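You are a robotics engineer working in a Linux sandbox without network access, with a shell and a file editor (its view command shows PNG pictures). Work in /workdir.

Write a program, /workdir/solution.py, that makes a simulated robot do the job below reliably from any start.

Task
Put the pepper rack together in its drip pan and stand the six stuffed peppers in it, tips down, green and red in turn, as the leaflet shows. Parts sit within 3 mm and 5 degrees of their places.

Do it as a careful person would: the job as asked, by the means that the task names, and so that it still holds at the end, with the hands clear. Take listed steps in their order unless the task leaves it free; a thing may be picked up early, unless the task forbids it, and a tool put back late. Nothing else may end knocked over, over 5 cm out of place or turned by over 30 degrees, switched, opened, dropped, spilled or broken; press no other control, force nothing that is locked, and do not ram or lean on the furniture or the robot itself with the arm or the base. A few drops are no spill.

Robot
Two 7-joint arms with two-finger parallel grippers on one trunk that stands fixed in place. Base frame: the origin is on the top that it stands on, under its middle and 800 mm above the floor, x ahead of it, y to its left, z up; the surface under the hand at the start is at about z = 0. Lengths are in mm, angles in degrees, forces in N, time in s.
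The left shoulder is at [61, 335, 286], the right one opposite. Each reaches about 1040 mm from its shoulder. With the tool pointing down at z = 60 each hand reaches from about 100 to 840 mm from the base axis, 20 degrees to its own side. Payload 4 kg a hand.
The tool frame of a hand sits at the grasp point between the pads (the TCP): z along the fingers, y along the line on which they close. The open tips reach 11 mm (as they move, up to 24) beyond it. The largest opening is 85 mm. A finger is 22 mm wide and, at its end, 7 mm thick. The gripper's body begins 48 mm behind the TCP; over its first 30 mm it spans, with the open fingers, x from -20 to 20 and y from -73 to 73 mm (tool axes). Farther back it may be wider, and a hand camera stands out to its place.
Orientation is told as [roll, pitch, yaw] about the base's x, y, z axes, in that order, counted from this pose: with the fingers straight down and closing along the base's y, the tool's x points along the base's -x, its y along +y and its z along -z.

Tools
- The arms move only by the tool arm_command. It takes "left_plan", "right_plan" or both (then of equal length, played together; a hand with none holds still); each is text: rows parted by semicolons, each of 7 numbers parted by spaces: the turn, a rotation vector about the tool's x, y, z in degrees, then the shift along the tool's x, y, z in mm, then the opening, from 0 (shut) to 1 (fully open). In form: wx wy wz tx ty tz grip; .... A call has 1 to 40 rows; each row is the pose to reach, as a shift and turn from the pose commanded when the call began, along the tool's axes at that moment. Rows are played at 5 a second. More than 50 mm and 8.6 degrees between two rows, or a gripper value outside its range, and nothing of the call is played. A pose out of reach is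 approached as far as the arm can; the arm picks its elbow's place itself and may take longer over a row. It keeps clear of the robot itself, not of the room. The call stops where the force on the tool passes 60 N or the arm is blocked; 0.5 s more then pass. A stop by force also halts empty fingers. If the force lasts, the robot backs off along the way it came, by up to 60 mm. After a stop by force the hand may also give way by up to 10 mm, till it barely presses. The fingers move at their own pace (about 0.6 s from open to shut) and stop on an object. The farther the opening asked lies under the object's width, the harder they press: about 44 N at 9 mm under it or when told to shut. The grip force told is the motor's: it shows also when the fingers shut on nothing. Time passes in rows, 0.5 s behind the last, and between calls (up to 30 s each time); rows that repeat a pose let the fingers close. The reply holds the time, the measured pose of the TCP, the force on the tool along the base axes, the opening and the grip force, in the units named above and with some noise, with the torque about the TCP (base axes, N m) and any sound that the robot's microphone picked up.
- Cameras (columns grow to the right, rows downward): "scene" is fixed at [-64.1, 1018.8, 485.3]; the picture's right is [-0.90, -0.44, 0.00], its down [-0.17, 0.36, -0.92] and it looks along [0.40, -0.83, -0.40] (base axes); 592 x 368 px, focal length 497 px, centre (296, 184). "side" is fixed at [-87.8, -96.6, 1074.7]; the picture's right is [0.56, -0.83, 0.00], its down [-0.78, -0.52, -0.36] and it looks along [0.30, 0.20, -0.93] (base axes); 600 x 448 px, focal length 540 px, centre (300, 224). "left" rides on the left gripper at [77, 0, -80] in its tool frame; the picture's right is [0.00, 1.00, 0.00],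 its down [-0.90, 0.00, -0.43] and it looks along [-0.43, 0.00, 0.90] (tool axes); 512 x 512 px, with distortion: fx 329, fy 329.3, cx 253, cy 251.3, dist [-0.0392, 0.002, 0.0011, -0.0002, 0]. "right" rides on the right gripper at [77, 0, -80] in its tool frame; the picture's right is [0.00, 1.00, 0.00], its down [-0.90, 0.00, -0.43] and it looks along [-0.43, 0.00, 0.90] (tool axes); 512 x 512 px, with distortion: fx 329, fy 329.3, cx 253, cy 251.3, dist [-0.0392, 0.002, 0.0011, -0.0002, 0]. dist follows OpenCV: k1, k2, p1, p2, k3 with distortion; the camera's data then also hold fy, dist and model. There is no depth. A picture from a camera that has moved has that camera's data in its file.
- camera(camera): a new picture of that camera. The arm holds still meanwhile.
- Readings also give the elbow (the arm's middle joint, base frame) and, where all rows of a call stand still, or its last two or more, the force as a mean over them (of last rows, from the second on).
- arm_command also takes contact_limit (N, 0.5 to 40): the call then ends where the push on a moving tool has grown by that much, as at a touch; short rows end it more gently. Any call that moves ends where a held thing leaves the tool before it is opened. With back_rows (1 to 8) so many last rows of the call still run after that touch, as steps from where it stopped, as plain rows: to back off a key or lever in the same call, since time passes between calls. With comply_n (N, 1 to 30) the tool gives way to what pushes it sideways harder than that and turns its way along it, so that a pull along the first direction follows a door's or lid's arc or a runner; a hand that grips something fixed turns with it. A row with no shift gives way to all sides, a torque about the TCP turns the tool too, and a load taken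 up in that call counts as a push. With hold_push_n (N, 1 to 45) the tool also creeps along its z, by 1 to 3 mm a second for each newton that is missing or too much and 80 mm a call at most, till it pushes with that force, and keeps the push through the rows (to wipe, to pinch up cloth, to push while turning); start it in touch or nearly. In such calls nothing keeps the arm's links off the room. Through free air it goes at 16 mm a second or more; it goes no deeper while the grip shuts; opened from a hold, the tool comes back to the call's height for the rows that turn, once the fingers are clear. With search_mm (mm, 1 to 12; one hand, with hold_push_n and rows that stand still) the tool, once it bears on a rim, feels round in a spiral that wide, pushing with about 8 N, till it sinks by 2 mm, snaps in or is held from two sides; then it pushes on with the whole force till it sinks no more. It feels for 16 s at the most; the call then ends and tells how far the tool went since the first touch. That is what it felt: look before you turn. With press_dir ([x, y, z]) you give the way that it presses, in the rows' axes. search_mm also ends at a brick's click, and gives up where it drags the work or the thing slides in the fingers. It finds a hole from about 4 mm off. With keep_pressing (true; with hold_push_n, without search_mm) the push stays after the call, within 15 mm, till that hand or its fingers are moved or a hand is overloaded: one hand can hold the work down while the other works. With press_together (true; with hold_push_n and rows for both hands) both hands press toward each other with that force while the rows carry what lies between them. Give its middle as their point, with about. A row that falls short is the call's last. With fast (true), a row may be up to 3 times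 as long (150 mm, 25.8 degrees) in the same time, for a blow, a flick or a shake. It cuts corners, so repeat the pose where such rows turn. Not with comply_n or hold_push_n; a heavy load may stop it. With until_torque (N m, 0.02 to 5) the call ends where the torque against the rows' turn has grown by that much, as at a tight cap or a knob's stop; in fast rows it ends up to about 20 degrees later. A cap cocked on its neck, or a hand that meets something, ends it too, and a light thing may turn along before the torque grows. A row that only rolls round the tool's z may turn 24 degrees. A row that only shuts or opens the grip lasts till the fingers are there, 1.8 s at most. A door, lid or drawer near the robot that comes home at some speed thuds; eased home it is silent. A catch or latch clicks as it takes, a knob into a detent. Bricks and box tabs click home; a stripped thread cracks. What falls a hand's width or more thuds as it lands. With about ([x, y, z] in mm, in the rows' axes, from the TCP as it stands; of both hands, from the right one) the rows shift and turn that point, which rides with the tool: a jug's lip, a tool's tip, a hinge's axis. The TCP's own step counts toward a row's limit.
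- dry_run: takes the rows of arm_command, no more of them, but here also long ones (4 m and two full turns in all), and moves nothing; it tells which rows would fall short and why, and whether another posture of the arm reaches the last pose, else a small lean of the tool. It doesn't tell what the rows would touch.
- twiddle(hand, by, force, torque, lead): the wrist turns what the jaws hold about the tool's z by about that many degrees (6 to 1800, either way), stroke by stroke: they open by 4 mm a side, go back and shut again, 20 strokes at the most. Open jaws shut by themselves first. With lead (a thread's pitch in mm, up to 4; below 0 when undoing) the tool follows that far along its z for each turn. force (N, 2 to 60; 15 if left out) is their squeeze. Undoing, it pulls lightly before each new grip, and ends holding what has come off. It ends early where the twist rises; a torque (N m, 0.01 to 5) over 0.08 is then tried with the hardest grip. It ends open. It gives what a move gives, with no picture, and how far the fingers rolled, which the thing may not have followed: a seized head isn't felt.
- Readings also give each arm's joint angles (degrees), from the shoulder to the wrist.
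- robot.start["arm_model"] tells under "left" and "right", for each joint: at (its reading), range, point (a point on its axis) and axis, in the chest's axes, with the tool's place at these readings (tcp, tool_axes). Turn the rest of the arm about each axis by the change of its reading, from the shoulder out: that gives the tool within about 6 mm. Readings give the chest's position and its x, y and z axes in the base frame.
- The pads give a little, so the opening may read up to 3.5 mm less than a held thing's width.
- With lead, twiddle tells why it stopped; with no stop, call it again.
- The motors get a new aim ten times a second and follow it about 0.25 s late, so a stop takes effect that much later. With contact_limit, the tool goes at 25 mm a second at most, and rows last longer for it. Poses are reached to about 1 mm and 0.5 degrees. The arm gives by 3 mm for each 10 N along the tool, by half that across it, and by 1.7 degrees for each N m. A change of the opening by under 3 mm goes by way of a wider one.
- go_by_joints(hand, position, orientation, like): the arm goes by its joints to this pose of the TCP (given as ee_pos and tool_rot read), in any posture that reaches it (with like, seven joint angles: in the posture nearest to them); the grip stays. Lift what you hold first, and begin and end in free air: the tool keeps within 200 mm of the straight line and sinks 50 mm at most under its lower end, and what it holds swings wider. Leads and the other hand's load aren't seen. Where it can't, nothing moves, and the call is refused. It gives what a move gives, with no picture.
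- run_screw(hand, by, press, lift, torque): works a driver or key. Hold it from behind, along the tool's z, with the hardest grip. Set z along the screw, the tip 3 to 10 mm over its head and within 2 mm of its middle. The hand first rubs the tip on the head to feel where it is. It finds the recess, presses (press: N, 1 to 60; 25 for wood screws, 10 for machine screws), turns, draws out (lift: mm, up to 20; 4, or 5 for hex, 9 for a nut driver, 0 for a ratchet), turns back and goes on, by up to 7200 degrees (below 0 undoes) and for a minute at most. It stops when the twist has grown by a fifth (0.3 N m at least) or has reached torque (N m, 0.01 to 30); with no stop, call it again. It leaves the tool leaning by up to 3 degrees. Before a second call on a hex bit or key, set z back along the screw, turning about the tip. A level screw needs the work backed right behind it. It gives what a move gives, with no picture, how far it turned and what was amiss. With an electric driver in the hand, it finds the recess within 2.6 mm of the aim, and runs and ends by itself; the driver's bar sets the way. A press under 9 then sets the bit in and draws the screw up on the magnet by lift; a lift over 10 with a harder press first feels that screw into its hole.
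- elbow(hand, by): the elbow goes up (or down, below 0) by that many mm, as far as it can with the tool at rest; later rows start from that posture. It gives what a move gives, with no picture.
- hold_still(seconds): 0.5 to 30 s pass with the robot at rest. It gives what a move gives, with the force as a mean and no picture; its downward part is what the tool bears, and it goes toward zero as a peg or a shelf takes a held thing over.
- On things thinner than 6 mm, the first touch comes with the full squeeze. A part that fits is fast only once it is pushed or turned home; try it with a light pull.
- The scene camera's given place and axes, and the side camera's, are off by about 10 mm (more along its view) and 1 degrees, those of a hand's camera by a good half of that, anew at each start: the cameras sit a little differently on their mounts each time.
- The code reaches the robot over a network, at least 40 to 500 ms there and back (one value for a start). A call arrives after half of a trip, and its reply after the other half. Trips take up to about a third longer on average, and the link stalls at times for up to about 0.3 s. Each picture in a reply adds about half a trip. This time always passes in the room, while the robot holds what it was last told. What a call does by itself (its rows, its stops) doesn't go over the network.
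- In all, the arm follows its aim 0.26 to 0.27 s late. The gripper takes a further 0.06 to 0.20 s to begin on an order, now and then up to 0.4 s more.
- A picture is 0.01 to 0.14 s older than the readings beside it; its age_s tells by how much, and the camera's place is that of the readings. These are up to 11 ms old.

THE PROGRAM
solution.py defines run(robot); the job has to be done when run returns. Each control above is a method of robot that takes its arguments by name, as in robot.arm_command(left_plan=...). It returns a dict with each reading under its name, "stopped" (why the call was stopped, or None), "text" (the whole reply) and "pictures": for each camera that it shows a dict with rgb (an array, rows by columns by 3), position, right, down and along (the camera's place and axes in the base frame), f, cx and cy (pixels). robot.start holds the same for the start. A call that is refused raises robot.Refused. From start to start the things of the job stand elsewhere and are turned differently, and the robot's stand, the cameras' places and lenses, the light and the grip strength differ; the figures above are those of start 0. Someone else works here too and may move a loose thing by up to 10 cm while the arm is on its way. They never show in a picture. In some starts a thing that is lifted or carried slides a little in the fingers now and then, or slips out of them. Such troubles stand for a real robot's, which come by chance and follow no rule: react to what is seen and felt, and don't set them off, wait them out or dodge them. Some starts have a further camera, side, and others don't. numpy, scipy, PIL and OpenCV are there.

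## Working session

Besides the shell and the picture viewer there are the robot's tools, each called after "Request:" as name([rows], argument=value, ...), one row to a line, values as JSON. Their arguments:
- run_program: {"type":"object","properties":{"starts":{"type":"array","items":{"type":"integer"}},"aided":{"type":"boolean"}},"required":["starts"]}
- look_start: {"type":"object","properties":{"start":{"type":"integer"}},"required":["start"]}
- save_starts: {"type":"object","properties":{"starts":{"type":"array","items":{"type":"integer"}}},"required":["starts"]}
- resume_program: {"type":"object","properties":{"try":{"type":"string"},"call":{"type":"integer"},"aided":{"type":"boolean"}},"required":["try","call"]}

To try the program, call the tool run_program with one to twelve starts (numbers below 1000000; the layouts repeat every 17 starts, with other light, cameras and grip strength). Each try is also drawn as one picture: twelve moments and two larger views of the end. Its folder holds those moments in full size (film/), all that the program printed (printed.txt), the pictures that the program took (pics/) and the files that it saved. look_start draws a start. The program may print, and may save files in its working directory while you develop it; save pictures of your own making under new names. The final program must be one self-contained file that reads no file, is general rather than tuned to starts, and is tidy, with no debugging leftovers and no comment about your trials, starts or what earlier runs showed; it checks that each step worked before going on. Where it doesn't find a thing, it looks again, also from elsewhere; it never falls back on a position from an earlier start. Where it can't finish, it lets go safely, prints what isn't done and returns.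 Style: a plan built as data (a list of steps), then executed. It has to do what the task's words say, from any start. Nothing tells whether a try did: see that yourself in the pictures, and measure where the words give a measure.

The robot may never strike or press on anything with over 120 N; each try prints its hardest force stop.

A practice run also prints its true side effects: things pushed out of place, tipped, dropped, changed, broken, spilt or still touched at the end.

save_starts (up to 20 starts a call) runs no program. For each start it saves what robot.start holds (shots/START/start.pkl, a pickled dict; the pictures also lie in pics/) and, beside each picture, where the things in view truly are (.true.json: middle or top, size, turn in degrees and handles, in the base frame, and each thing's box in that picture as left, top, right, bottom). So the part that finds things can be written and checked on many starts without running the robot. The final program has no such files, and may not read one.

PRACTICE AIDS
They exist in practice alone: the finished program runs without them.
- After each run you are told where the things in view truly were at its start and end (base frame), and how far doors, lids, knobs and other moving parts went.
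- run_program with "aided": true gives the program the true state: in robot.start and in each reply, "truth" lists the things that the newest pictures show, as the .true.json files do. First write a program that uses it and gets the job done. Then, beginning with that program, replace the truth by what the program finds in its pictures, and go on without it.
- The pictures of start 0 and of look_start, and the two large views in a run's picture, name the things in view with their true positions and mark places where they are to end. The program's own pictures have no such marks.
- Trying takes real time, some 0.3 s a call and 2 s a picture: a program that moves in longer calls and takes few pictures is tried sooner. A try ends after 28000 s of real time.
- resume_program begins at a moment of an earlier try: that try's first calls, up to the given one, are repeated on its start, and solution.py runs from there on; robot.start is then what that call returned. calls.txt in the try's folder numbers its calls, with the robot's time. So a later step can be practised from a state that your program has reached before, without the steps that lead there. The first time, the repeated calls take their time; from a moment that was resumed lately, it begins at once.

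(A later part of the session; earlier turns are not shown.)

View /workdir/view/a.png

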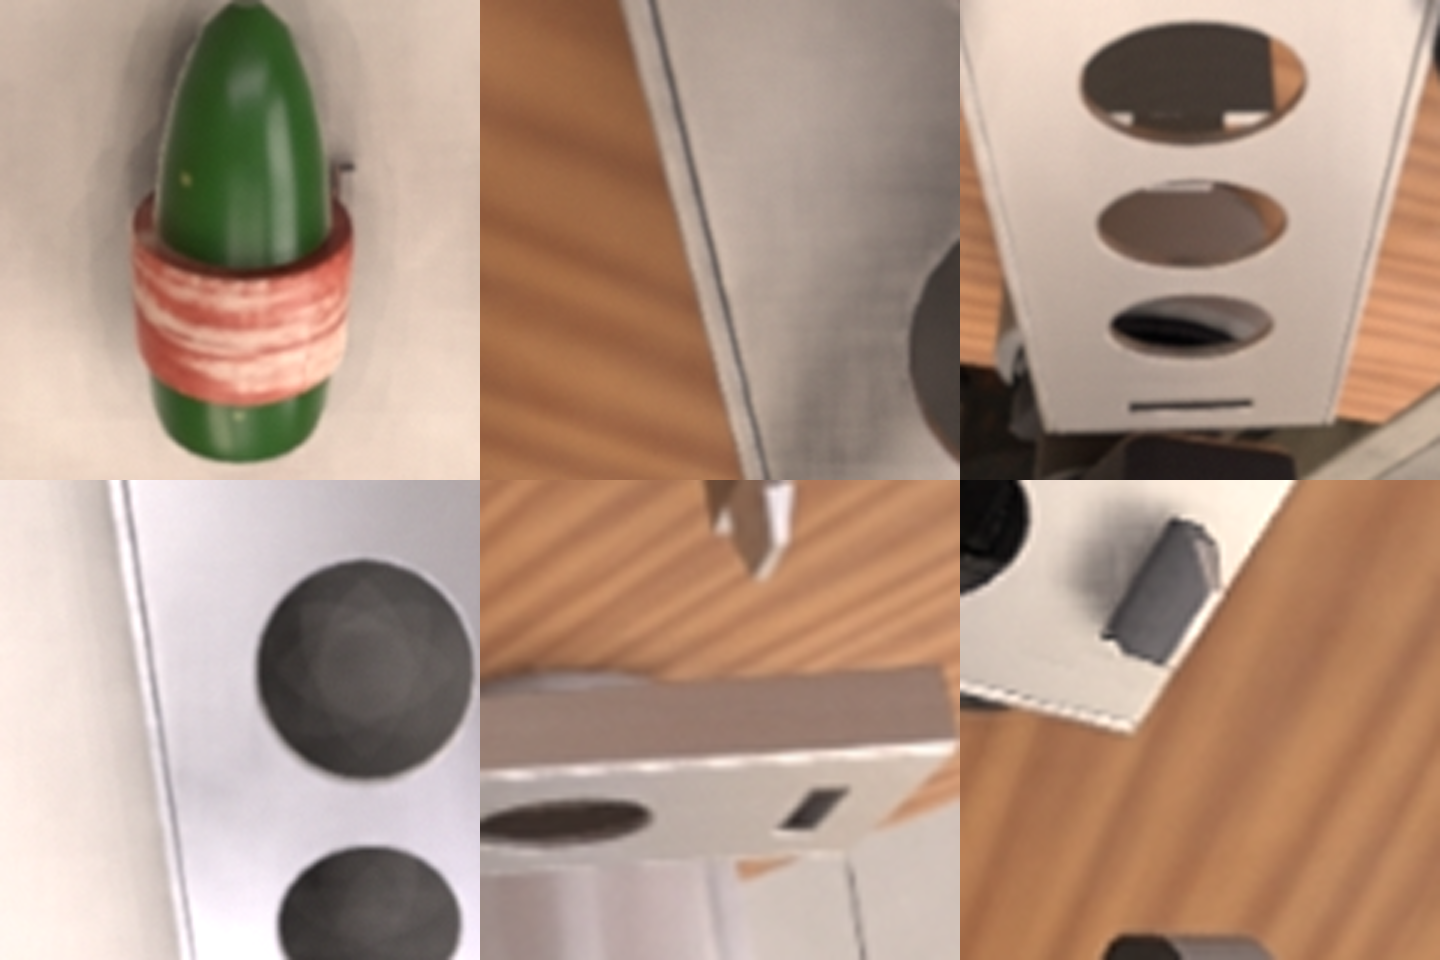

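```bash
cd /workdir; ls; wc -l src/*.py tools/*.py; cat src/10_geometry.py src/20_chain.py src/30_vision.py
```

```text
pics
runs
shots
solution.py
src
start0
tools
view
   103 src/10_geometry.py
   119 src/20_chain.py
   236 src/30_vision.py
   229 src/40_arm.py
   161 src/50_parts.py
   202 src/60_search.py
   158 src/70_table.py
   284 src/80_job.py
    49 src/90_plan.py
     6 tools/build.py
    30 tools/bundle.py
    21 tools/chk.py
    18 tools/collect.py
    27 tools/dev.py
    66 tools/explore_lib.py
    39 tools/fit_pan.py
    18 tools/fit_pan2.py
    15 tools/fit_pan3.py
     5 tools/fits.py
     9 tools/held.py
    31 tools/kin0.py
    69 tools/load.py
    13 tools/mont.py
    32 tools/rec.py
    11 tools/t.py
    11 tools/truth_table.py
    43 tools/vis0.py
  2005 total
"""Put the pepper rack together in its drip pan and stand six stuffed peppers in it.

The left hand seats every part. The right hand lifts what lies flat and passes it over upright,
and its camera watches the left hand's work. Poses are 4 x 4 matrices in the base frame; lengths
are in mm, angles in degrees and forces in N.
"""
from dataclasses import dataclass, field, replace
from itertools import product

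import cv2
import numpy as np
from scipy.ndimage import gaussian_filter1d
from scipy.spatial.transform import Rotation


class Trouble(Exception):
    """A step did not work out. It may be tried again after a fresh look."""


class NoWay(Trouble):
    """An arm has no clear way to its goal."""


# ---------------------------------------------------------------------------------------------
# Poses
# ---------------------------------------------------------------------------------------------

X, Y, Z = np.eye(3)
inverse = np.linalg.inv


def shift(*offset):
    pose = np.eye(4)
    pose[:3, 3] = np.ravel(offset)
    return pose


def turn(rotation_vector):
    pose = np.eye(4)
    pose[:3, :3] = Rotation.from_rotvec(rotation_vector, degrees=True).as_matrix()
    return pose


def pose_of(axes, position):
    pose = shift(position)
    pose[:3, :3] = Rotation.from_matrix(axes).as_matrix()
    return pose


def twist(values):
    """The pose of six values: a rotation vector, then a shift."""
    return shift(values[3:]) @ turn(values[:3])


def untwist(pose):
    return np.r_[Rotation.from_matrix(pose[:3, :3]).as_rotvec(degrees=True), pose[:3, 3]]


def between(first, second, share):
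    return first @ twist(share * untwist(inverse(first) @ second))


def place(x, y, z, yaw):
    return shift(x, y, z) @ turn(yaw * Z)


def carry(pose, points):
    return np.asarray(points, float) @ pose[:3, :3].T + pose[:3, 3]


def raised(pose, height):
    return shift(height * Z) @ pose


def heading(pose):
    return np.degrees(np.arctan2(pose[..., 1, 0], pose[..., 0, 0]))


def slope(pose):
    """The angle between a pose's z axis and the vertical."""
    return np.degrees(np.arccos(np.clip(pose[2, 2], -1, 1)))


def distance(a, b):
    return np.linalg.norm(a[:3, 3] - b[:3, 3])


def unit(vectors):
    return vectors / np.maximum(np.linalg.norm(vectors, axis=-1, keepdims=True), 1e-9)


def grid(xs, ys, zs):
    return np.array(list(product(xs, ys, zs)), float)


def ring(radius, z, count=32):
    angles = np.arange(count) * 2 * np.pi / count
    return np.c_[radius * np.cos(angles), radius * np.sin(angles), np.full(count, z)]


HALF_TURN = turn(180 * Z)
TOOL_DOWN = np.diag([-1.0, 1.0, -1.0, 1.0])



# ---------------------------------------------------------------------------------------------
# The shape of an arm
# ---------------------------------------------------------------------------------------------

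def finger_reach(opening):
    """How far the finger tips lie beyond the TCP."""
    return float(np.interp(opening, [0, 15, 30, 45, 56, 70, 85], [23.6, 23.4, 22.5, 20.7, 18.7, 15.3, 10.3]))


def hand_balls(opening):
    """Balls (x, y, z, radius) in the tool frame that stand for the fingers, the gripper and its camera."""
    half, tip = opening / 2, finger_reach(opening)
    finger = [(x, half + 3.7, tip - 3.7, 3.7) for x in (-7, 0, 7)]
    finger += [(x, half + radius, tip - back, radius) for x in (-5, 5) for back, radius in ((14, 6.5), (27, 8))]
    finger += [(0, half + 8, tip - 48, 18), (0, half / 2 + 28, -68, 22), (0, 20, -90, 30), (56, 28, -158, 22)]
    middle = [(82, 0, -93, 23), (50, 0, -112, 20), (-36, 0, -100, 21), (56, 0, -158, 22)]
    middle += [(0, 0, -120, 42), (0, 0, -165, 46)]
    return np.r_[finger, np.multiply(finger, [1, -1, 1, 1]), middle]


def moved_balls(poses, balls):
    """Balls carried by a pose, or by each of a stack of poses."""
    centres = balls[:, :3] @ np.swapaxes(poses[..., :3, :3], -1, -2) + poses[..., None, :3, 3]
    return np.concatenate([centres, np.broadcast_to(balls[:, 3:], centres.shape[:-1] + (1,))], axis=-1)


def gap_between(balls, others):
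    offsets = balls[..., :, None, :3] - others[..., None, :, :3]
    return (np.linalg.norm(offsets, axis=-1) - balls[..., :, None, 3] - others[..., None, :, 3]).min(axis=(-1, -2))


@dataclass
class Box:
    pose: np.ndarray
    half: tuple

    def moved(self, pose):
        return Box(pose @ self.pose, self.half)

    def corners(self):
        return carry(self.pose, grid(*[(-half, half) for half in self.half]))

    def gap(self, balls):
        beyond = np.abs((balls[..., :3] - self.pose[:3, 3]) @ self.pose[:3, :3]) - self.half
        outside = np.linalg.norm(np.maximum(beyond, 0), axis=-1) + np.minimum(beyond.max(axis=-1), 0)
        return (outside - balls[..., 3]).min(axis=-1)


def block(xs, ys, zs):
    spans = np.array([xs, ys, zs], float)
    return Box(shift(spans.mean(axis=1)), tuple(np.ptp(spans, axis=1) / 2))


class Chain:
    """One arm's joints. Its methods take stacks of postures, each of seven joint angles."""

    LINKS = [(0, 1, 55), (1, 3, 56), (3, 5, 54), (5, 6, 48)]

    def __init__(self, start, name):
        model = start["arm_model"][name]
        chest = pose_of(np.transpose(start["chest axes"]), start["chest position"])
        self.zero = np.array(model["at"], float)
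        self.points = carry(chest, model["point"])
        self.axes = unit(np.array(model["axis"]) @ chest[:3, :3].T)
        self.tool = chest @ pose_of(np.transpose(model["tool_axes"]), model["tcp"])
        self.lowest, self.highest = np.array(model["range"], float).T
        self.lowest[5] = 8.0

    def forward(self, postures):
        """The tool's poses, a point on each joint's axis, and the axes."""
        angles = np.radians(postures - self.zero)[..., None, None]
        skew = np.cross(np.eye(3), self.axes[:, None])
        turns = np.eye(3) + np.sin(angles) * skew + (1 - np.cos(angles)) * (skew @ skew)
        steps = np.zeros(turns.shape[:2] + (4, 4))
        steps[..., :3, :3], steps[..., 3, 3] = turns, 1
        steps[..., :3, 3] = self.points - np.einsum("njab,jb->nja", turns, self.points)
        for joint in range(1, 7):
            steps[:, joint] = steps[:, joint - 1] @ steps[:, joint]
        points = np.einsum("njab,jb->nja", steps[..., :3, :3], self.points) + steps[..., :3, 3]
        return steps[:, 6] @ self.tool, points, np.einsum("njab,jb->nja", steps[..., :3, :3], self.axes)

    def follow(self, postures, targets, rounds=3, freedom=np.ones(7)):
        """The postures at some targets, got with the least joint motion, and whether they are within reach."""
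        for _ in range(rounds + 1):
            tools, points, axes = self.forward(postures)
            turns = Rotation.from_matrix(targets[..., :3, :3] @ np.swapaxes(tools[:, :3, :3], 1, 2))
            errors = np.c_[(targets[..., :3, 3] - tools[:, :3, 3]) / 1000, turns.as_rotvec()]
            effects = np.concatenate([np.cross(axes, tools[:, None, :3, 3] - points) / 1000, axes], axis=2)
            effects *= freedom[:, None]
            pulls = np.linalg.solve(np.swapaxes(effects, 1, 2) @ effects + 1e-5 * np.eye(6), errors[..., None])
            steps = np.degrees(effects @ pulls)[..., 0] * freedom
            postures = postures + steps / np.maximum(np.abs(steps).max(axis=1, keepdims=True) / 20, 1)
        return postures, np.linalg.norm(errors, axis=1) < 2e-3

    def solve(self, targets, swivels):
        """Postures with the elbow up, each swung out by about its swivel angle."""
        seeds = np.tile([0.0, 20, 0, 100, 0, 60, 0], (len(targets), 1))
        seeds[:, 2] = swivels
        tools = self.forward(seeds)[0]
        across = np.swapaxes(tools[:, :3, :3], 1, 2) @ targets[:, :3, :3]
        seeds[:, 6] = heading(across) * np.sign(self.axes[6] @ self.tool[:3, 2])
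        postures, reached = self.follow(seeds, targets, 16, np.array([1, 1, 0.1, 1, 1, 1, 1]))
        postures[:, 6] = (postures[:, 6] + 180) % 360 - 180
        return postures, reached

    def play(self, postures):
        """How far the joints are from the ends of their ranges."""
        return np.minimum(postures - self.lowest, self.highest - postures).min(axis=-1)

    def link_balls(self, points):
        """Balls along the links: first six for the foot, then six for each link towards the wrist."""
        points = points.copy()
        points[:, 0, 2] = 0
        shares = np.linspace(0, 1, 6)[:, None]
        runs = [np.pad(points[:, a, None] * (1 - shares) + points[:, b, None] * shares, [(0, 0), (0, 0), (0, 1)],
                       constant_values=radius) for a, b, radius in self.LINKS]
        return np.concatenate(runs, axis=1)

# ---------------------------------------------------------------------------------------------
# Pictures
# ---------------------------------------------------------------------------------------------

CAMERA_TILT = 25.45
CAMERA_MOUNT = shift(77, 0, -80) @ turn(-CAMERA_TILT * Y) @ turn(90 * Z)
WOOD_COLOUR = np.array([170.0, 116.0, 82.0])


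def hand_solids(opening):
    """Convex solids in the tool frame that enclose the fingers and the front of the gripper."""
    half, tip = opening / 2, finger_reach(opening)
    solids = [grid((-35, 35), (-40, 40), (-75, -66))]
    for side in (-1, 1):
        solids.append(grid((-12, 12), (side * (half - 0.7), side * (half + 9)), (tip + 1.5, tip - 40)))
        solids.append(grid((-12, 12), (side * half, side * (half + 14)), (tip - 7, tip - 40)))
        solids.append(np.r_[grid((-20, 20), (side * (half - 4), side * (half + 24)), [tip - 36]),
                            grid((-20, 20), (side * 5, side * 75), [-70])])
    return solids


class Picture:
    """A hand camera's picture, without its distortion and balanced on the colour of the table."""

    def __init__(self, data, arm):
        self.arm, self.tool = arm, arm.pose
        self.focal = np.array([data["f"], data.get("fy", data["f"])], float)
        self.centre = np.array([data["cx"], data["cy"]], float)
        lens = np.array([[self.focal[0], 0, self.centre[0]], [0, self.focal[1], self.centre[1]], [0, 0, 1]])
        raw = np.asarray(data["rgb"], np.float32)
        self.size = raw.shape[1::-1]
        maps = cv2.initUndistortRectifyMap(lens, np.array(data.get("dist", [0] * 5), float), None, lens,
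                                           self.size, cv2.CV_32FC1)
        self.rgb = cv2.remap(raw, *maps, cv2.INTER_CUBIC, borderMode=cv2.BORDER_REPLICATE) * self._gains(raw)
        self.fingers = [carry(each.pose, solid) for each in (arm, arm.other) for solid in hand_solids(each.width)]
        self.links = np.r_[arm.balls()[:12], arm.other.balls()]

    @staticmethod
    def _gains(raw):
        red, green, blue = np.moveaxis(raw[::4, ::4], 2, 0)
        share = (green - blue) / np.maximum(red - blue, 1)
        wood = (red > 1.45 * blue) & (red > 45) & (share > 0.2) & (share < 0.6)
        if wood.mean() < 0.03:
            return np.ones(3, np.float32)
        return (WOOD_COLOUR / np.median(raw[::4, ::4][wood], axis=0)).astype(np.float32)

    @property
    def camera(self):
        return self.tool @ self.arm.mount

    def project(self, points, camera=None):
        camera = self.camera if camera is None else camera
        local = (points - camera[:3, 3]) @ camera[:3, :3]
        return local[..., :2] / np.maximum(local[..., 2:], 5.0) * self.focal + self.centre

    def free_view(self, hidden_by=()):
        """The mask of the pixels that neither the robot nor any of some convex solids covers."""
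        mask = np.zeros(self.size[::-1], np.uint8)
        mask[4:-4, 4:-4] = 1
        camera = self.camera
        for solid in self.fingers + list(hidden_by):
            if hull := hull_of(self, camera, solid):
                cv2.fillConvexPoly(mask, hull[1].round().astype(np.int32), 0)
        for ball in self.links[self.links[:, 3] >= 20]:
            rim = ball[:3] + ring(ball[3], 0, 12) @ camera[:3, :3].T
            if (ball[:3] - camera[:3, 3]) @ camera[:3, 2] > ball[3]:
                cv2.fillConvexPoly(mask, self.project(rim).astype(np.int32), 0)
        return cv2.erode(mask, np.ones((3, 3), np.uint8))

    def sample(self, image, pixels):
        pixels = pixels.astype(np.float32)
        return cv2.remap(image, pixels[..., 0], pixels[..., 1], cv2.INTER_LINEAR)

    def find_edges(self, pixels, normals, reach, contrast):
        """Along each normal: the offset of the most telling edge within reach, and its strength."""
        steps = np.arange(-reach - 2.5, reach + 2.51, 0.5)
        profiles = self.sample(self.rgb, pixels[:, None] + steps[None, :, None] * normals[:, None])
        slopes = 2 * gaussian_filter1d(profiles, 1.5, axis=1, order=1)
        strength = np.linalg.norm(slopes, axis=2) / 3 ** 0.5 if contrast is None else slopes @ contrast
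        before, here, after = strength[:, 3:-5], strength[:, 4:-4], strength[:, 5:-3]
        steps = steps[4:-4]
        merit = np.where((here >= before) & (here > after), here * np.exp(-0.5 * (steps / reach) ** 2), 0)
        best = (np.arange(len(pixels)), merit.argmax(axis=1))
        bend = np.minimum(before[best] - 2 * here[best] + after[best], -1e-6)
        offsets = steps[best[1]] + 0.5 * np.clip((before[best] - after[best]) / (2 * bend), -1, 1)
        return offsets, np.where(merit[best] > 0, here[best], 0)


# ---------------------------------------------------------------------------------------------
# Fitting a shape's outline to the edges in pictures
# ---------------------------------------------------------------------------------------------

EDGE_FLOOR = 2.0


@dataclass
class Shape:
    """What shows of a thing: convex solids and flat faces (each a cloud of corners), and holes (two mouths each).

    The contrast tells how the colour changes outwards across an edge, if that is known. Shown picks
    the trustworthy points of the outline for an eye at some place.
    """
    solids: list
    faces: list = field(default_factory=list)
    holes: list = field(default_factory=list)
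    contrast: object = None
    shown: object = None

    def outline(self, picture, camera):
        """Points of the outline seen from a camera (posed in the shape's frame), and their outward normals."""
        def hulls_of(clouds):
            return [hull for cloud in clouds if (hull := hull_of(picture, camera, cloud))]

        points, normals = [np.zeros((0, 3))], [np.zeros((0, 2))]
        solids = hulls_of(self.solids)
        for corners, pixels in solids + hulls_of(self.faces):
            spots, places, outward = walk_round(corners, pixels)
            keep = ~covered(places, [other for _, other in solids if other is not pixels])
            points.append(spots[keep])
            normals.append(outward[keep])
        for mouths in map(hulls_of, self.holes):
            if len(mouths) == 2:
                spots, places, outward = walk_round(*mouths[0])
                keep = covered(places, [mouths[1][1]], 0.6)
                points.append(spots[keep])
                normals.append(-outward[keep])
        points, normals = np.concatenate(points), np.concatenate(normals)
        keep = slice(None) if self.shown is None else self.shown(points, camera[:3, 3])
        return points[keep], normals[keep]


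def hull_of(picture, camera, corners):
    """The corners (with their depths) round the part of a cloud that is near the picture, and their pixels."""
    pixels, depths = picture.project(corners, camera), (corners - camera[:3, 3]) @ camera[:3, 2]
    near = np.flatnonzero((depths > 15) & (np.abs(pixels - picture.centre).max(axis=1) < 2 * max(picture.size)))
    if len(near) < 3:
        return None
    order = near[cv2.convexHull(pixels[near].astype(np.float32), returnPoints=False).ravel()]
    return (np.c_[corners[order], depths[order]], pixels[order]) if len(order) > 2 else None


def walk_round(corners, pixels, spacing=4.0):
    """Evenly spaced points round a projected polygon: in space, in the picture, and their normals."""
    sides = np.roll(pixels, -1, axis=0) - pixels
    lengths = np.linalg.norm(sides, axis=1)
    ends = np.cumsum(lengths)
    marks = np.arange(spacing / 2, ends[-1], spacing)
    index = np.searchsorted(ends, marks)
    share = (1 - (ends[index] - marks) / lengths[index])[:, None]
    first, second = corners[index], np.roll(corners, -1, axis=0)[index]
    in_space = share * first[:, 3:] / (share * first[:, 3:] + (1 - share) * second[:, 3:])
    return ((first + in_space * (second - first))[:, :3], pixels[index] + share * sides[index],
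            unit(sides[index][:, ::-1] * [1, -1]))


def covered(places, polygons, margin=1.0):
    """Which picture points lie in any of some convex polygons, or within a margin of one."""
    inside = np.zeros(len(places), bool)
    for polygon in polygons:
        outward = unit((np.roll(polygon, -1, axis=0) - polygon)[:, ::-1] * [1, -1])
        inside |= (places @ outward.T - (polygon * outward).sum(axis=1)).max(axis=1) < margin
    return inside


class Match:
    """The edges found in one picture near a posed shape's outline."""

    def __init__(self, picture, shape, pose, reach, mask):
        camera = inverse(pose) @ picture.camera
        points, normals = shape.outline(picture, camera)
        pixels = picture.project(points, camera)
        column, row = np.clip(pixels, 0, np.array(picture.size) - 1).astype(int).T
        seen = mask[row, column] > 0
        self.picture, self.count = picture, int(seen.sum())
        points, normals, pixels = points[seen], normals[seen], pixels[seen]
        offsets, strength = np.zeros((2, 0))
        if self.count:
            offsets, strength = picture.find_edges(pixels, normals, reach, shape.contrast)
        found = strength > EDGE_FLOOR
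        self.points, self.normals = points[found], normals[found]
        self.edges = (pixels + offsets[:, None] * normals)[found]
        self.weights = np.sqrt(np.minimum(strength[found] / (4 * EDGE_FLOOR), 1))

    def gaps(self, pose, camera=None):
        pixels = self.picture.project(carry(pose, self.points), camera)
        return ((pixels - self.edges) * self.normals).sum(axis=1)

    def agreeing(self, pose):
        ranges = np.linalg.norm(carry(pose, self.points) - self.picture.camera[:3, 3], axis=1)
        return int((np.abs(self.gaps(pose)) < np.maximum(1.0, 0.6 * self.picture.focal[0] / ranges)).sum())


@dataclass
class Fit:
    pose: np.ndarray
    agreement: float
    count: int

    def good(self, agreement=0.6, count=25):
        return self.agreement >= agreement and self.count >= count


def narrow_down(residuals, values, reach):
    """Least squares that discounts gaps far beyond the reach, and draws each value towards zero."""
    ones = np.eye(len(values))
    for scale in (0.5, 0.3, 0.2, 0.2, 0.2):
        gaps = residuals(values)
        slopes = np.array([(residuals(values + 1e-3 * one) - gaps) / 1e-3 for one in ones])
        weighted = slopes / (1 + (gaps / (0.1 + scale * reach)) ** 2)
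        values = values - np.linalg.solve(weighted @ slopes.T + ones, weighted @ gaps + values)
    return values


def fit_shape(shape, guess, pictures, play, reaches=(8, 5, 3, 2), hidden_by=(), axes=np.eye(4)):
    """Refine a pose. Play is how far it may be off, as a twist in the axes given in the shape's frame."""
    play = np.array(play, float)
    free = play > 0

    def posed(values):
        change = np.zeros(6)
        change[free] = values * play[free]
        return guess @ axes @ twist(change) @ inverse(axes)

    def residuals(values):
        pose = posed(values)
        return np.concatenate([match.gaps(pose) * match.weights for match in matches])

    values = np.zeros(free.sum())
    masks = [picture.free_view(hidden_by) for picture in pictures]
    for reach in reaches:
        matches = [Match(picture, shape, posed(values), reach, mask) for picture, mask in zip(pictures, masks)]
        values = narrow_down(residuals, values, reach) if free.any() else values
    pose, count = posed(values), sum(match.count for match in matches)
    return Fit(pose, sum(match.agreeing(pose) for match in matches) / max(count, 1), count)
```

```bash
cd /workdir; cat src/40_arm.py src/50_parts.py
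```

```text
# ---------------------------------------------------------------------------------------------
# An arm and its basic moves
# ---------------------------------------------------------------------------------------------

FULL_OPENING = 85.0


class Arm:
    """One arm: its readings, the part in its hand (posed in the tool frame) and its commands."""

    def __init__(self, robot, name):
        self.robot, self.name, self.chain = robot, name, Chain(robot.start, name)
        self.mount, self.other, self.load, self.way_out = CAMERA_MOUNT, None, None, None
        self._read(robot.start)
        self.aim, self.opening = self.pose, min(self.width, FULL_OPENING)

    def _read(self, reply):
        axes = Rotation.from_euler("xyz", reply[f"{self.name}_tool_rot"], degrees=True).as_matrix()
        self.pose = pose_of(axes, reply[f"{self.name}_ee_pos"]) @ TOOL_DOWN
        self.joints = np.array(reply[f"{self.name}_joint angles"], float)
        self.width = float(reply[f"{self.name}_width"])

    def _call(self, command, target, **arguments):
        """Send a command and take in its reply. Tells whether the command was cut short."""
        try:
            reply = command(**arguments)
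        except self.robot.Refused as refusal:
            raise Trouble(f"the {self.name} arm refused a move: {refusal}") from refusal
        self._read(reply)
        self.other._read(reply)
        short = any("out of reach" in key for key in reply)
        self.aim = self.pose if short or reply["stopped"] else between(target, self.pose, 0.3)
        for arm in (self, self.other):
            if arm.load and arm.width < arm.opening + 1.5:
                lost, arm.load = arm.load, None
                raise Trouble(f"the {lost.kind.name} slipped out of the {arm.name} hand")
        if short:
            raise Trouble(f"the {self.name} arm fell short of its aim")
        return bool(reply["stopped"])

    def _rows(self, poses, step):
        """Rows of at most a step each along some poses: as many as one call takes, and the poses left over."""
        marks = np.array([np.zeros(6)] + [untwist(inverse(self.aim) @ pose) for pose in poses])
        count = 1 + max(1, np.argmax(np.r_[np.linalg.norm(marks[1:, :3], axis=1) > 170, True]))
        changes = np.diff(marks[:count], axis=0)
        lengths = np.maximum(np.linalg.norm(changes[:, :3], axis=1) / 8, np.linalg.norm(changes[:, 3:], axis=1) / step)
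        ends = np.r_[0, np.cumsum(lengths + 1e-6)]
        stops = np.linspace(0, ends[-1], int(np.ceil(ends[-1])) + 1)[1:39]
        rows = np.transpose([np.interp(stops, ends, column) for column in marks[:count].T])
        return rows, poses[int((ends[1:] < stops[-1] + 1e-9).sum()):]

    def _play(self, rows, **options):
        plan = "; ".join(" ".join(f"{value:.3f}" for value in (*row, self.opening / FULL_OPENING)) for row in rows)
        return self._call(self.robot.arm_command, self.aim @ twist(rows[-1]), **{f"{self.name}_plan": plan}, **options)

    def move(self, *poses, step=40.0):
        """Go through free air, in straight lines from pose to pose."""
        while len(poses):
            rows, poses = self._rows(poses, step)
            if self._play(rows if len(poses) else np.r_[rows, rows[-1:], rows[-1:]]):
                raise Trouble(f"the {self.name} arm was stopped on its way")

    def feel(self, *poses, force, step=4.0):
        """Go slowly through some poses, up to a touch of the given force. Tells whether there was one."""
        while len(poses):
            rows, poses = self._rows(poses, step)
            if self._play(rows, contact_limit=force):
                return True
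        return False

    def back_out(self):
        """Return to free air from close work."""
        way_out, self.way_out = self.way_out, None
        if way_out is not None:
            self.move(way_out, step=15.0)

    def swing(self, posture):
        """Go by the joints to a posture."""
        target = self.chain.forward(posture[None])[0][0]
        angles = Rotation.from_matrix((target @ TOOL_DOWN)[:3, :3]).as_euler("xyz", degrees=True)
        if self._call(self.robot.go_by_joints, target, hand=self.name, position=target[:3, 3].tolist(),
                      orientation=angles.tolist(), like=posture.tolist()):
            raise Trouble(f"the {self.name} arm was stopped on its way")
        self._call(self.robot.hold_still, self.aim, seconds=0.5)

    def set_fingers(self, opening):
        if abs(opening - self.opening) > 0.5:
            self.opening = opening
            self._play(np.zeros((2, 6)))

    def let_go(self, opening):
        self.load = None
        self.set_fingers(opening)

    def look(self):
        return Picture(self.robot.camera(camera=self.name)["pictures"][self.name], self)

    def balls(self, posture=None):
        """Balls for the links and the hand, as the arm stands or in another posture."""
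        tools, points, _ = self.chain.forward((self.joints if posture is None else posture)[None])
        return np.r_[self.chain.link_balls(points)[0], moved_balls(tools[0], hand_balls(self.width))]

    def carried(self):
        """The part in the hand, posed in the base frame."""
        return replace(self.load, pose=self.pose @ self.load.pose)


# ---------------------------------------------------------------------------------------------
# Choosing postures and routes
# ---------------------------------------------------------------------------------------------

SWIVELS = (-50, -25, 0, 25)
TRAVEL_MARGIN = 18.0
TABLE_TOP = block((-500, 1500), (-1500, 1500), (-100, 0))
MAST = block((-150, 85), (-50, 50), (0, 125)), block((-150, 30), (-40, 40), (0, 900))
BEHIND_AND_BESIDE = block((-400, -120), (-1500, 1500), (0, 900)), block((-400, 1500), (-1200, -800), (0, 900))


class Planner:
    """Rates the courses that an arm might take among the room's furniture and the things on the table.

    A course is a list of tool poses: the arm travels to the first and goes on in straight lines.
    """

    def __init__(self, arm, furniture, things, opening=None, load=None, others=None):
        self.arm, self.chain = arm, arm.chain
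        self.furniture, self.things = [*MAST, *BEHIND_AND_BESIDE, *furniture], [TABLE_TOP, *things]
        self.hand = hand_balls(arm.width if opening is None else opening)
        load = load or arm.load
        self.load = moved_balls(load.pose, load.kind.balls) if load else np.zeros((0, 4))
        self.others = (arm.other.balls() if others is None else others) * [1, 1, 1, 1.25]

    def gaps(self, postures, with_load):
        """For each posture: the room left towards furniture and robot, and towards table and things."""
        tools, points, _ = self.chain.forward(postures)
        links, hand = self.chain.link_balls(points), moved_balls(tools, np.r_[self.hand, self.load])
        moving = np.concatenate([links[:, 7:], hand], axis=1)
        wide = [box.gap(moving) - 8 for box in self.furniture]
        wide += [gap_between(moving, self.others), gap_between(hand, links[:, :10]) - 12]
        bare = moving if with_load else moving[:, :moving.shape[1] - len(self.load)]
        return np.min(wide, axis=0), np.min([box.gap(bare) for box in self.things], axis=0)

    def _costs(self, postures, courses):
        """The cost of going along each course from a posture at its start: infinite where it can't be done."""
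        worst = np.full((3, len(postures)), np.inf)
        for index in range(courses.shape[1]):
            postures, reached = self.chain.follow(postures, courses[:, index], 5 if index else 1)
            play = np.where(reached, self.chain.play(postures), -1)
            worst = np.minimum(worst, [play, *self.gaps(postures, False)])
        play, wide, close = worst
        costs = np.maximum(14 - play, 0) / 2 + np.maximum(40 - wide, 0) / 8 + np.maximum(4 - close, 0)
        return np.where((play > 3) & (wide > 0) & (close > 0.3), costs, np.inf)

    def rate(self, courses):
        """For each course: its cost, in about the seconds that it takes, and the best posture to start it in."""
        courses = np.repeat(np.array(courses), len(SWIVELS), axis=0)
        swivels = np.resize(SWIVELS, len(courses))
        postures, reached = self.chain.solve(courses[:, 0], swivels)
        costs = np.abs(postures - self.arm.joints).max(axis=1) / 40 + np.abs(swivels + 10) / 40
        usable = reached & (self.chain.play(postures) > 3)
        costs[~usable] = np.inf
        if usable.any():
            costs[usable] += self._costs(postures[usable], courses[usable])
        best = costs.reshape(-1, len(SWIVELS)).argmin(axis=1) + np.arange(0, len(costs), len(SWIVELS))
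        return costs[best], postures[best]

    def _clear(self, path):
        gaps = np.min(self.gaps(path, True), axis=0) - TRAVEL_MARGIN
        left, ahead = (np.cumsum(np.r_[0, np.abs(np.diff(way, axis=0)).max(axis=1)]) for way in (path, path[::-1]))
        allowed = np.minimum(np.minimum(gaps[0] + left / 2, gaps[-1] + ahead[::-1] / 2) - 2, 0)
        return (gaps >= allowed).all() and self.chain.play(path[1:]).min() > min(2, self.chain.play(path[0]) - 1)

    def _detours(self, posture):
        """A posture, and some near it with the tool raised, drawn back or taken towards the arm's own side."""
        tool = self.chain.forward(posture[None])[0][0]
        aside = np.sign(self.chain.points[0, 1]) * Y
        offsets = [50 * Z, -100 * tool[:3, 2], 120 * Z, 110 * aside + 30 * Z, 110 * (aside - X) + 60 * Z, 220 * Z]
        postures, reached = self.chain.follow(np.tile(posture, (len(offsets), 1)),
                                              np.array([shift(offset) @ tool for offset in offsets]), 8)
        return [[]] + [[detour] for detour in postures[reached]]

    def _routes(self, goal):
        """Lists of postures from here to a goal, the shortest first."""
        start = self.arm.joints
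        homes = [[]] + [[np.r_[0, 5, 0, 105, 0, 70, roll]] for roll in np.linspace(start[6], goal[6], 3)]
        routes = [[start, *out, *home, *back, goal]
                  for out, home, back in product(self._detours(start), homes, self._detours(goal))]
        return sorted(routes, key=lambda route: np.linalg.norm(np.diff(route, axis=0), axis=1).sum() + 5 * len(route))

    def _glides(self, tools, course, goal):
        """Whether rows along some tool poses keep clear and end in a posture about as good as the goal."""
        path = [self.arm.joints]
        for tool in tools:
            posture, reached = self.chain.follow(path[-1][None], tool, 2)
            if not reached[0]:
                return False
            path.append(posture[0])
        got, planned = self._costs(np.array([path[-1], goal]), np.array([course, course]))
        elbows = self.chain.forward(np.array([path[-1], goal]))[1][:, 3]
        return self._clear(np.array(path)) and got < planned + 2.5 and np.linalg.norm(elbows[0] - elbows[1]) < 170

    def travel(self, courses, extra_costs=0.0):
        """Go to the start of the best course that can be reached. Returns its index."""
        costs, postures = self.rate(courses)
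        costs = costs + extra_costs
        for index in np.argsort(costs)[:min(8, np.isfinite(costs).sum())]:
            for route in self._routes(postures[index]):
                stretches = [np.linspace(first, second, int(np.abs(second - first).max() / 3) + 2)[1:]
                             for first, second in zip(route, route[1:])]
                path = np.concatenate([route[:1], *stretches])
                if not self._clear(path):
                    continue
                tools = [*self.chain.forward(path[1:])[0][:-1], courses[index][0]]
                if self._glides(tools, courses[index], route[-1]):
                    self.arm.move(*tools)
                else:
                    for posture in route[1:]:
                        self.arm.swing(posture)
                return index
        raise NoWay(f"the {self.arm.name} arm has no clear way to its goal")


def viewpoint(target, reach, yaw, slant):
    """The tool pose whose camera sees a point from some way off, looking down at a slant from the vertical."""
    tool = turn(yaw * Z) @ TOOL_DOWN @ turn((CAMERA_TILT - slant - 5) * Y)
    spot = carry(tool @ CAMERA_MOUNT @ turn(5 * X), reach * Z)
    return shift(target - spot) @ tool


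# ---------------------------------------------------------------------------------------------
# The things on the table
# ---------------------------------------------------------------------------------------------

LYING = turn(90 * X)
FROM_THE_SIDE = pose_of([[0, 1, 0], [0, 0, -1], [-1, 0, 0]], (0, 0, 0))
DARK_ON_WOOD = np.array([1.0, 0.0, -1.0])
WHITE_ON_WOOD = np.array([0.0, -0.3, -0.5])
SHINY = np.array([0.0, 0.0, -0.5])


@dataclass
class Grip:
    """A way to hold a part: the tips reach some depth past a point on it, about which the tool may lean."""
    point: tuple
    axes: np.ndarray
    depth: float
    width: float
    opening: float
    squeeze: float
    leans: tuple = (0,)
    spins: tuple = (0,)
    offsets: tuple = (0,)

    def tool(self, lean=0, spin=0, offset=0):
        """The tool's pose in the part's frame."""
        tilt = np.radians(abs(lean))
        beyond = (self.depth - 7 * np.sin(tilt)) / np.cos(tilt) - finger_reach(self.width)
        return turn(spin * Z) @ shift(self.point + offset * X) @ self.axes @ turn(lean * Y) @ shift(beyond * Z)

    def choices(self):
        """Each tool pose on offer, with a cost that grows as it gets less plain."""
        return [(self.tool(lean, spin, offset), abs(lean) / 8 + abs(offset) / 8)
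                for lean, spin, offset in product(self.leans, self.spins, self.offsets)]


@dataclass(eq=False)
class Kind:
    """A kind of thing: its outline, the boxes that it fills, and the balls that it fills when carried."""
    name: str
    shape: Shape
    boxes: list
    balls: np.ndarray = None
    top_grip: Grip = None
    side_grip: Grip = None
    seat_turns: tuple = (0, 180)
    clearance: float = 0.0


@dataclass(eq=False)
class Thing:
    kind: Kind
    pose: np.ndarray
    colour: str = ""

    def boxes(self):
        return [box.moved(self.pose) for box in self.kind.boxes]

    def solids(self):
        return [carry(self.pose, solid) for solid in self.kind.shape.solids]


def rounded_rectangle(length, width, radius, z):
    corners = grid((radius - length / 2, length / 2 - radius), (radius - width / 2, width / 2 - radius), [0])
    return (corners[:, None] + ring(radius, z, 24)).reshape(-1, 3)


def turned_solid(*profile):
    return np.concatenate([ring(radius, z) for z, radius in profile])


def clear_rim(points, eye):
    """The pan's rim where it is not seen against the shadow at its foot."""
    outward = unit(points[:, :2] - np.clip(points[:, :2], (-135, -45), (135, 45)))
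    return (points[:, 2] > 16) & (((eye - points)[:, :2] * outward).sum(axis=1) < 0.03 * eye[2])


PAN = Kind("pan", Shape([np.r_[rounded_rectangle(299.8, 119.8, 14.3, 17.1), rounded_rectangle(291.8, 111.8, 10.3, 1)]],
                        contrast=DARK_ON_WOOD, shown=clear_rim),
           [block((-150, 150), (-60, 60), (0, 4))]
           + [block((-150, 150), (y - 3, y + 3), (0, 18)) for y in (-57, 57)]
           + [block((x - 3, x + 3), (-60, 60), (0, 18)) for x in (-147, 147)]
           + [block((x - 7, x + 7), (-29, 29), (0, 19)) for x in (-126, 126)])
PAN_FLOOR = 4.0
SOCKET_TOP = 19.0

BOARD_TOP = 8.0
HOLDERS = [place(x, -60, BOARD_TOP, 90) for x in (-50, 50)]
RACK_BOARD = Kind("rack board", Shape([grid((-145, 145), (-110, 110), [BOARD_TOP])], contrast=WHITE_ON_WOOD),
                  [block((-145, 145), (-110, 110), (0, BOARD_TOP))]
                  + [block((-29, 29), (-7.5, 7.5), (0, 12)).moved(holder) for holder in HOLDERS]
                  + [block((x - 6, x + 6), (28, 72), (BOARD_TOP, 26)) for x in (-60, 60)])
PEPPER_BOARD = Kind("pepper board", Shape([grid((-125, 125), (-125, 125), [BOARD_TOP])], contrast=WHITE_ON_WOOD),
                    [block((-125, 125), (-125, 125), (0, BOARD_TOP))])

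LEAFLET_LEAN = turn(26.7 * Y)
LEAFLET_DEPTH = 193.0
LEAFLET = Kind("leaflet", Shape([carry(LEAFLET_LEAN, grid((0, 1), (-210, 210), (0, 297)))]),
               [block((0, 130), (-212, 212), (0, 299)).moved(LEAFLET_LEAN)])

LEG_HEIGHT = 72.0
LEG = Kind("leg",
           Shape([grid((-23, 23), (-2, 2), (2, 56.5)),
                  np.r_[grid((-11, 11), (-2, 2), (56, 66)), grid((-7, 7), (-1, 1), [LEG_HEIGHT])]]),
           [block((-23, 23), (-2, 2), (0, 56)), block((-11, 11), (-2, 2), (56, LEG_HEIGHT))],
           np.c_[grid((-14, 14), [0], (9, 28, 47)), np.full(6, 11)],
           top_grip=Grip((0, 0, 55), TOOL_DOWN, 12, 4, 30, 0, (0, -9, 9, -16, 16, -23, 23, -30, 30), (0, 180)),
           side_grip=Grip((0, 0, 18), FROM_THE_SIDE, 1.0, 46, 60, 30, (0, -10, -20)), clearance=32)

LEG_TOP = Shape([], [grid((side * 11, side * 23), (-2, 2), [56]) for side in (-1, 1)] + [grid((-7, 7), (-1.1, 1.1), [LEG_HEIGHT])],
                contrast=SHINY)


def plain_edges(points, eye):
    """The plate's edges, but not its open ends, nor its sides from so close that their seams mislead."""
    sides = np.abs(points[:, 1]) > 27.5
    return np.where(sides, np.linalg.norm(points - eye, axis=1) > 220, points[:, 2] > -3)


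HOLES = (-90, -54, -18, 18, 54, 90)
SLOT = 126.0
PLATE_TOP = 62.0
PLATE = Kind("plate",
             Shape([grid(np.linspace(-138, 138, 15), (-28, 28), (-12, 0))],
                   holes=[[ring(13.5, z) + x * X for z in (0, -2)] for x in HOLES]
                   + [[grid((x - 2.75, x + 2.75), (-11.75, 11.75), [z]) for z in (0, -2)] for x in (-SLOT, SLOT)],
                   shown=plain_edges),
             [block((-138, 138), (-28, 28), (-12, 0))],
             np.c_[grid(np.linspace(-128, 128, 9), (-18, 18), [-4]), np.full(18, 13)],
             top_grip=Grip((0, 0, -4), TOOL_DOWN, 6, 56, 72, 34, (0, -12, 12, -22, 22), (0, 180), (0, -12, 12, -24, 24)),
             clearance=55)

PEPPER_RADIUS = 16.5
PEPPER_TIP = -32.5
PEPPER = Kind("pepper",
              Shape([turned_solid((PEPPER_TIP, 0.8), (-31.3, 2.6), (-29, 4.3), (-26, 6.1), (-22, 8), (-17, 9.7), (-11, 11.2),
                                  (0, 12.5)),
                     turned_solid((0, PEPPER_RADIUS), (22.5, PEPPER_RADIUS)),
                     turned_solid((22.5, 14.3), (31, 14.3), (36, 13.8), (38.5, 12.3), (41, 7))]),
              [block((-16.5, 16.5), (-16.5, 16.5), (0, 22.5)), block((-14, 14), (-14, 14), (22.5, 41)),
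               block((-11, 11), (-11, 11), (PEPPER_TIP, 0))],
              np.array([(0, 0, -22, 11), (0, 0, 5, 18), (0, 0, 25, 18)], float),
              top_grip=Grip((0, 0, 33), TOOL_DOWN, 8.5, 29, 47, 23, spins=(0, 180)),
              side_grip=Grip((0, 0, 7), FROM_THE_SIDE, 9.5, 32.5, 55, 27, (0, -10, -18, -26, -33, 10)),
              seat_turns=(0, 180, -20, 20, 160, 200), clearance=80)
SEATED_PEPPER = Shape(PEPPER.shape.solids[1:])


@dataclass(eq=False)
class Seat:
    """A part's place in the rack, in the pan's frame."""
    kind: Kind
    pose: np.ndarray
    colour: str = ""


LEG_SEATS = [Seat(LEG, place(x, 0, PAN_FLOOR, 90)) for x in (-SLOT, SLOT)]
PLATE_SEAT = Seat(PLATE, shift(PLATE_TOP * Z))
PEPPER_SEATS = [Seat(PEPPER, shift(x, 0, PLATE_TOP), colour) for x, colour in zip(HOLES, ("green", "red") * 3)]
```

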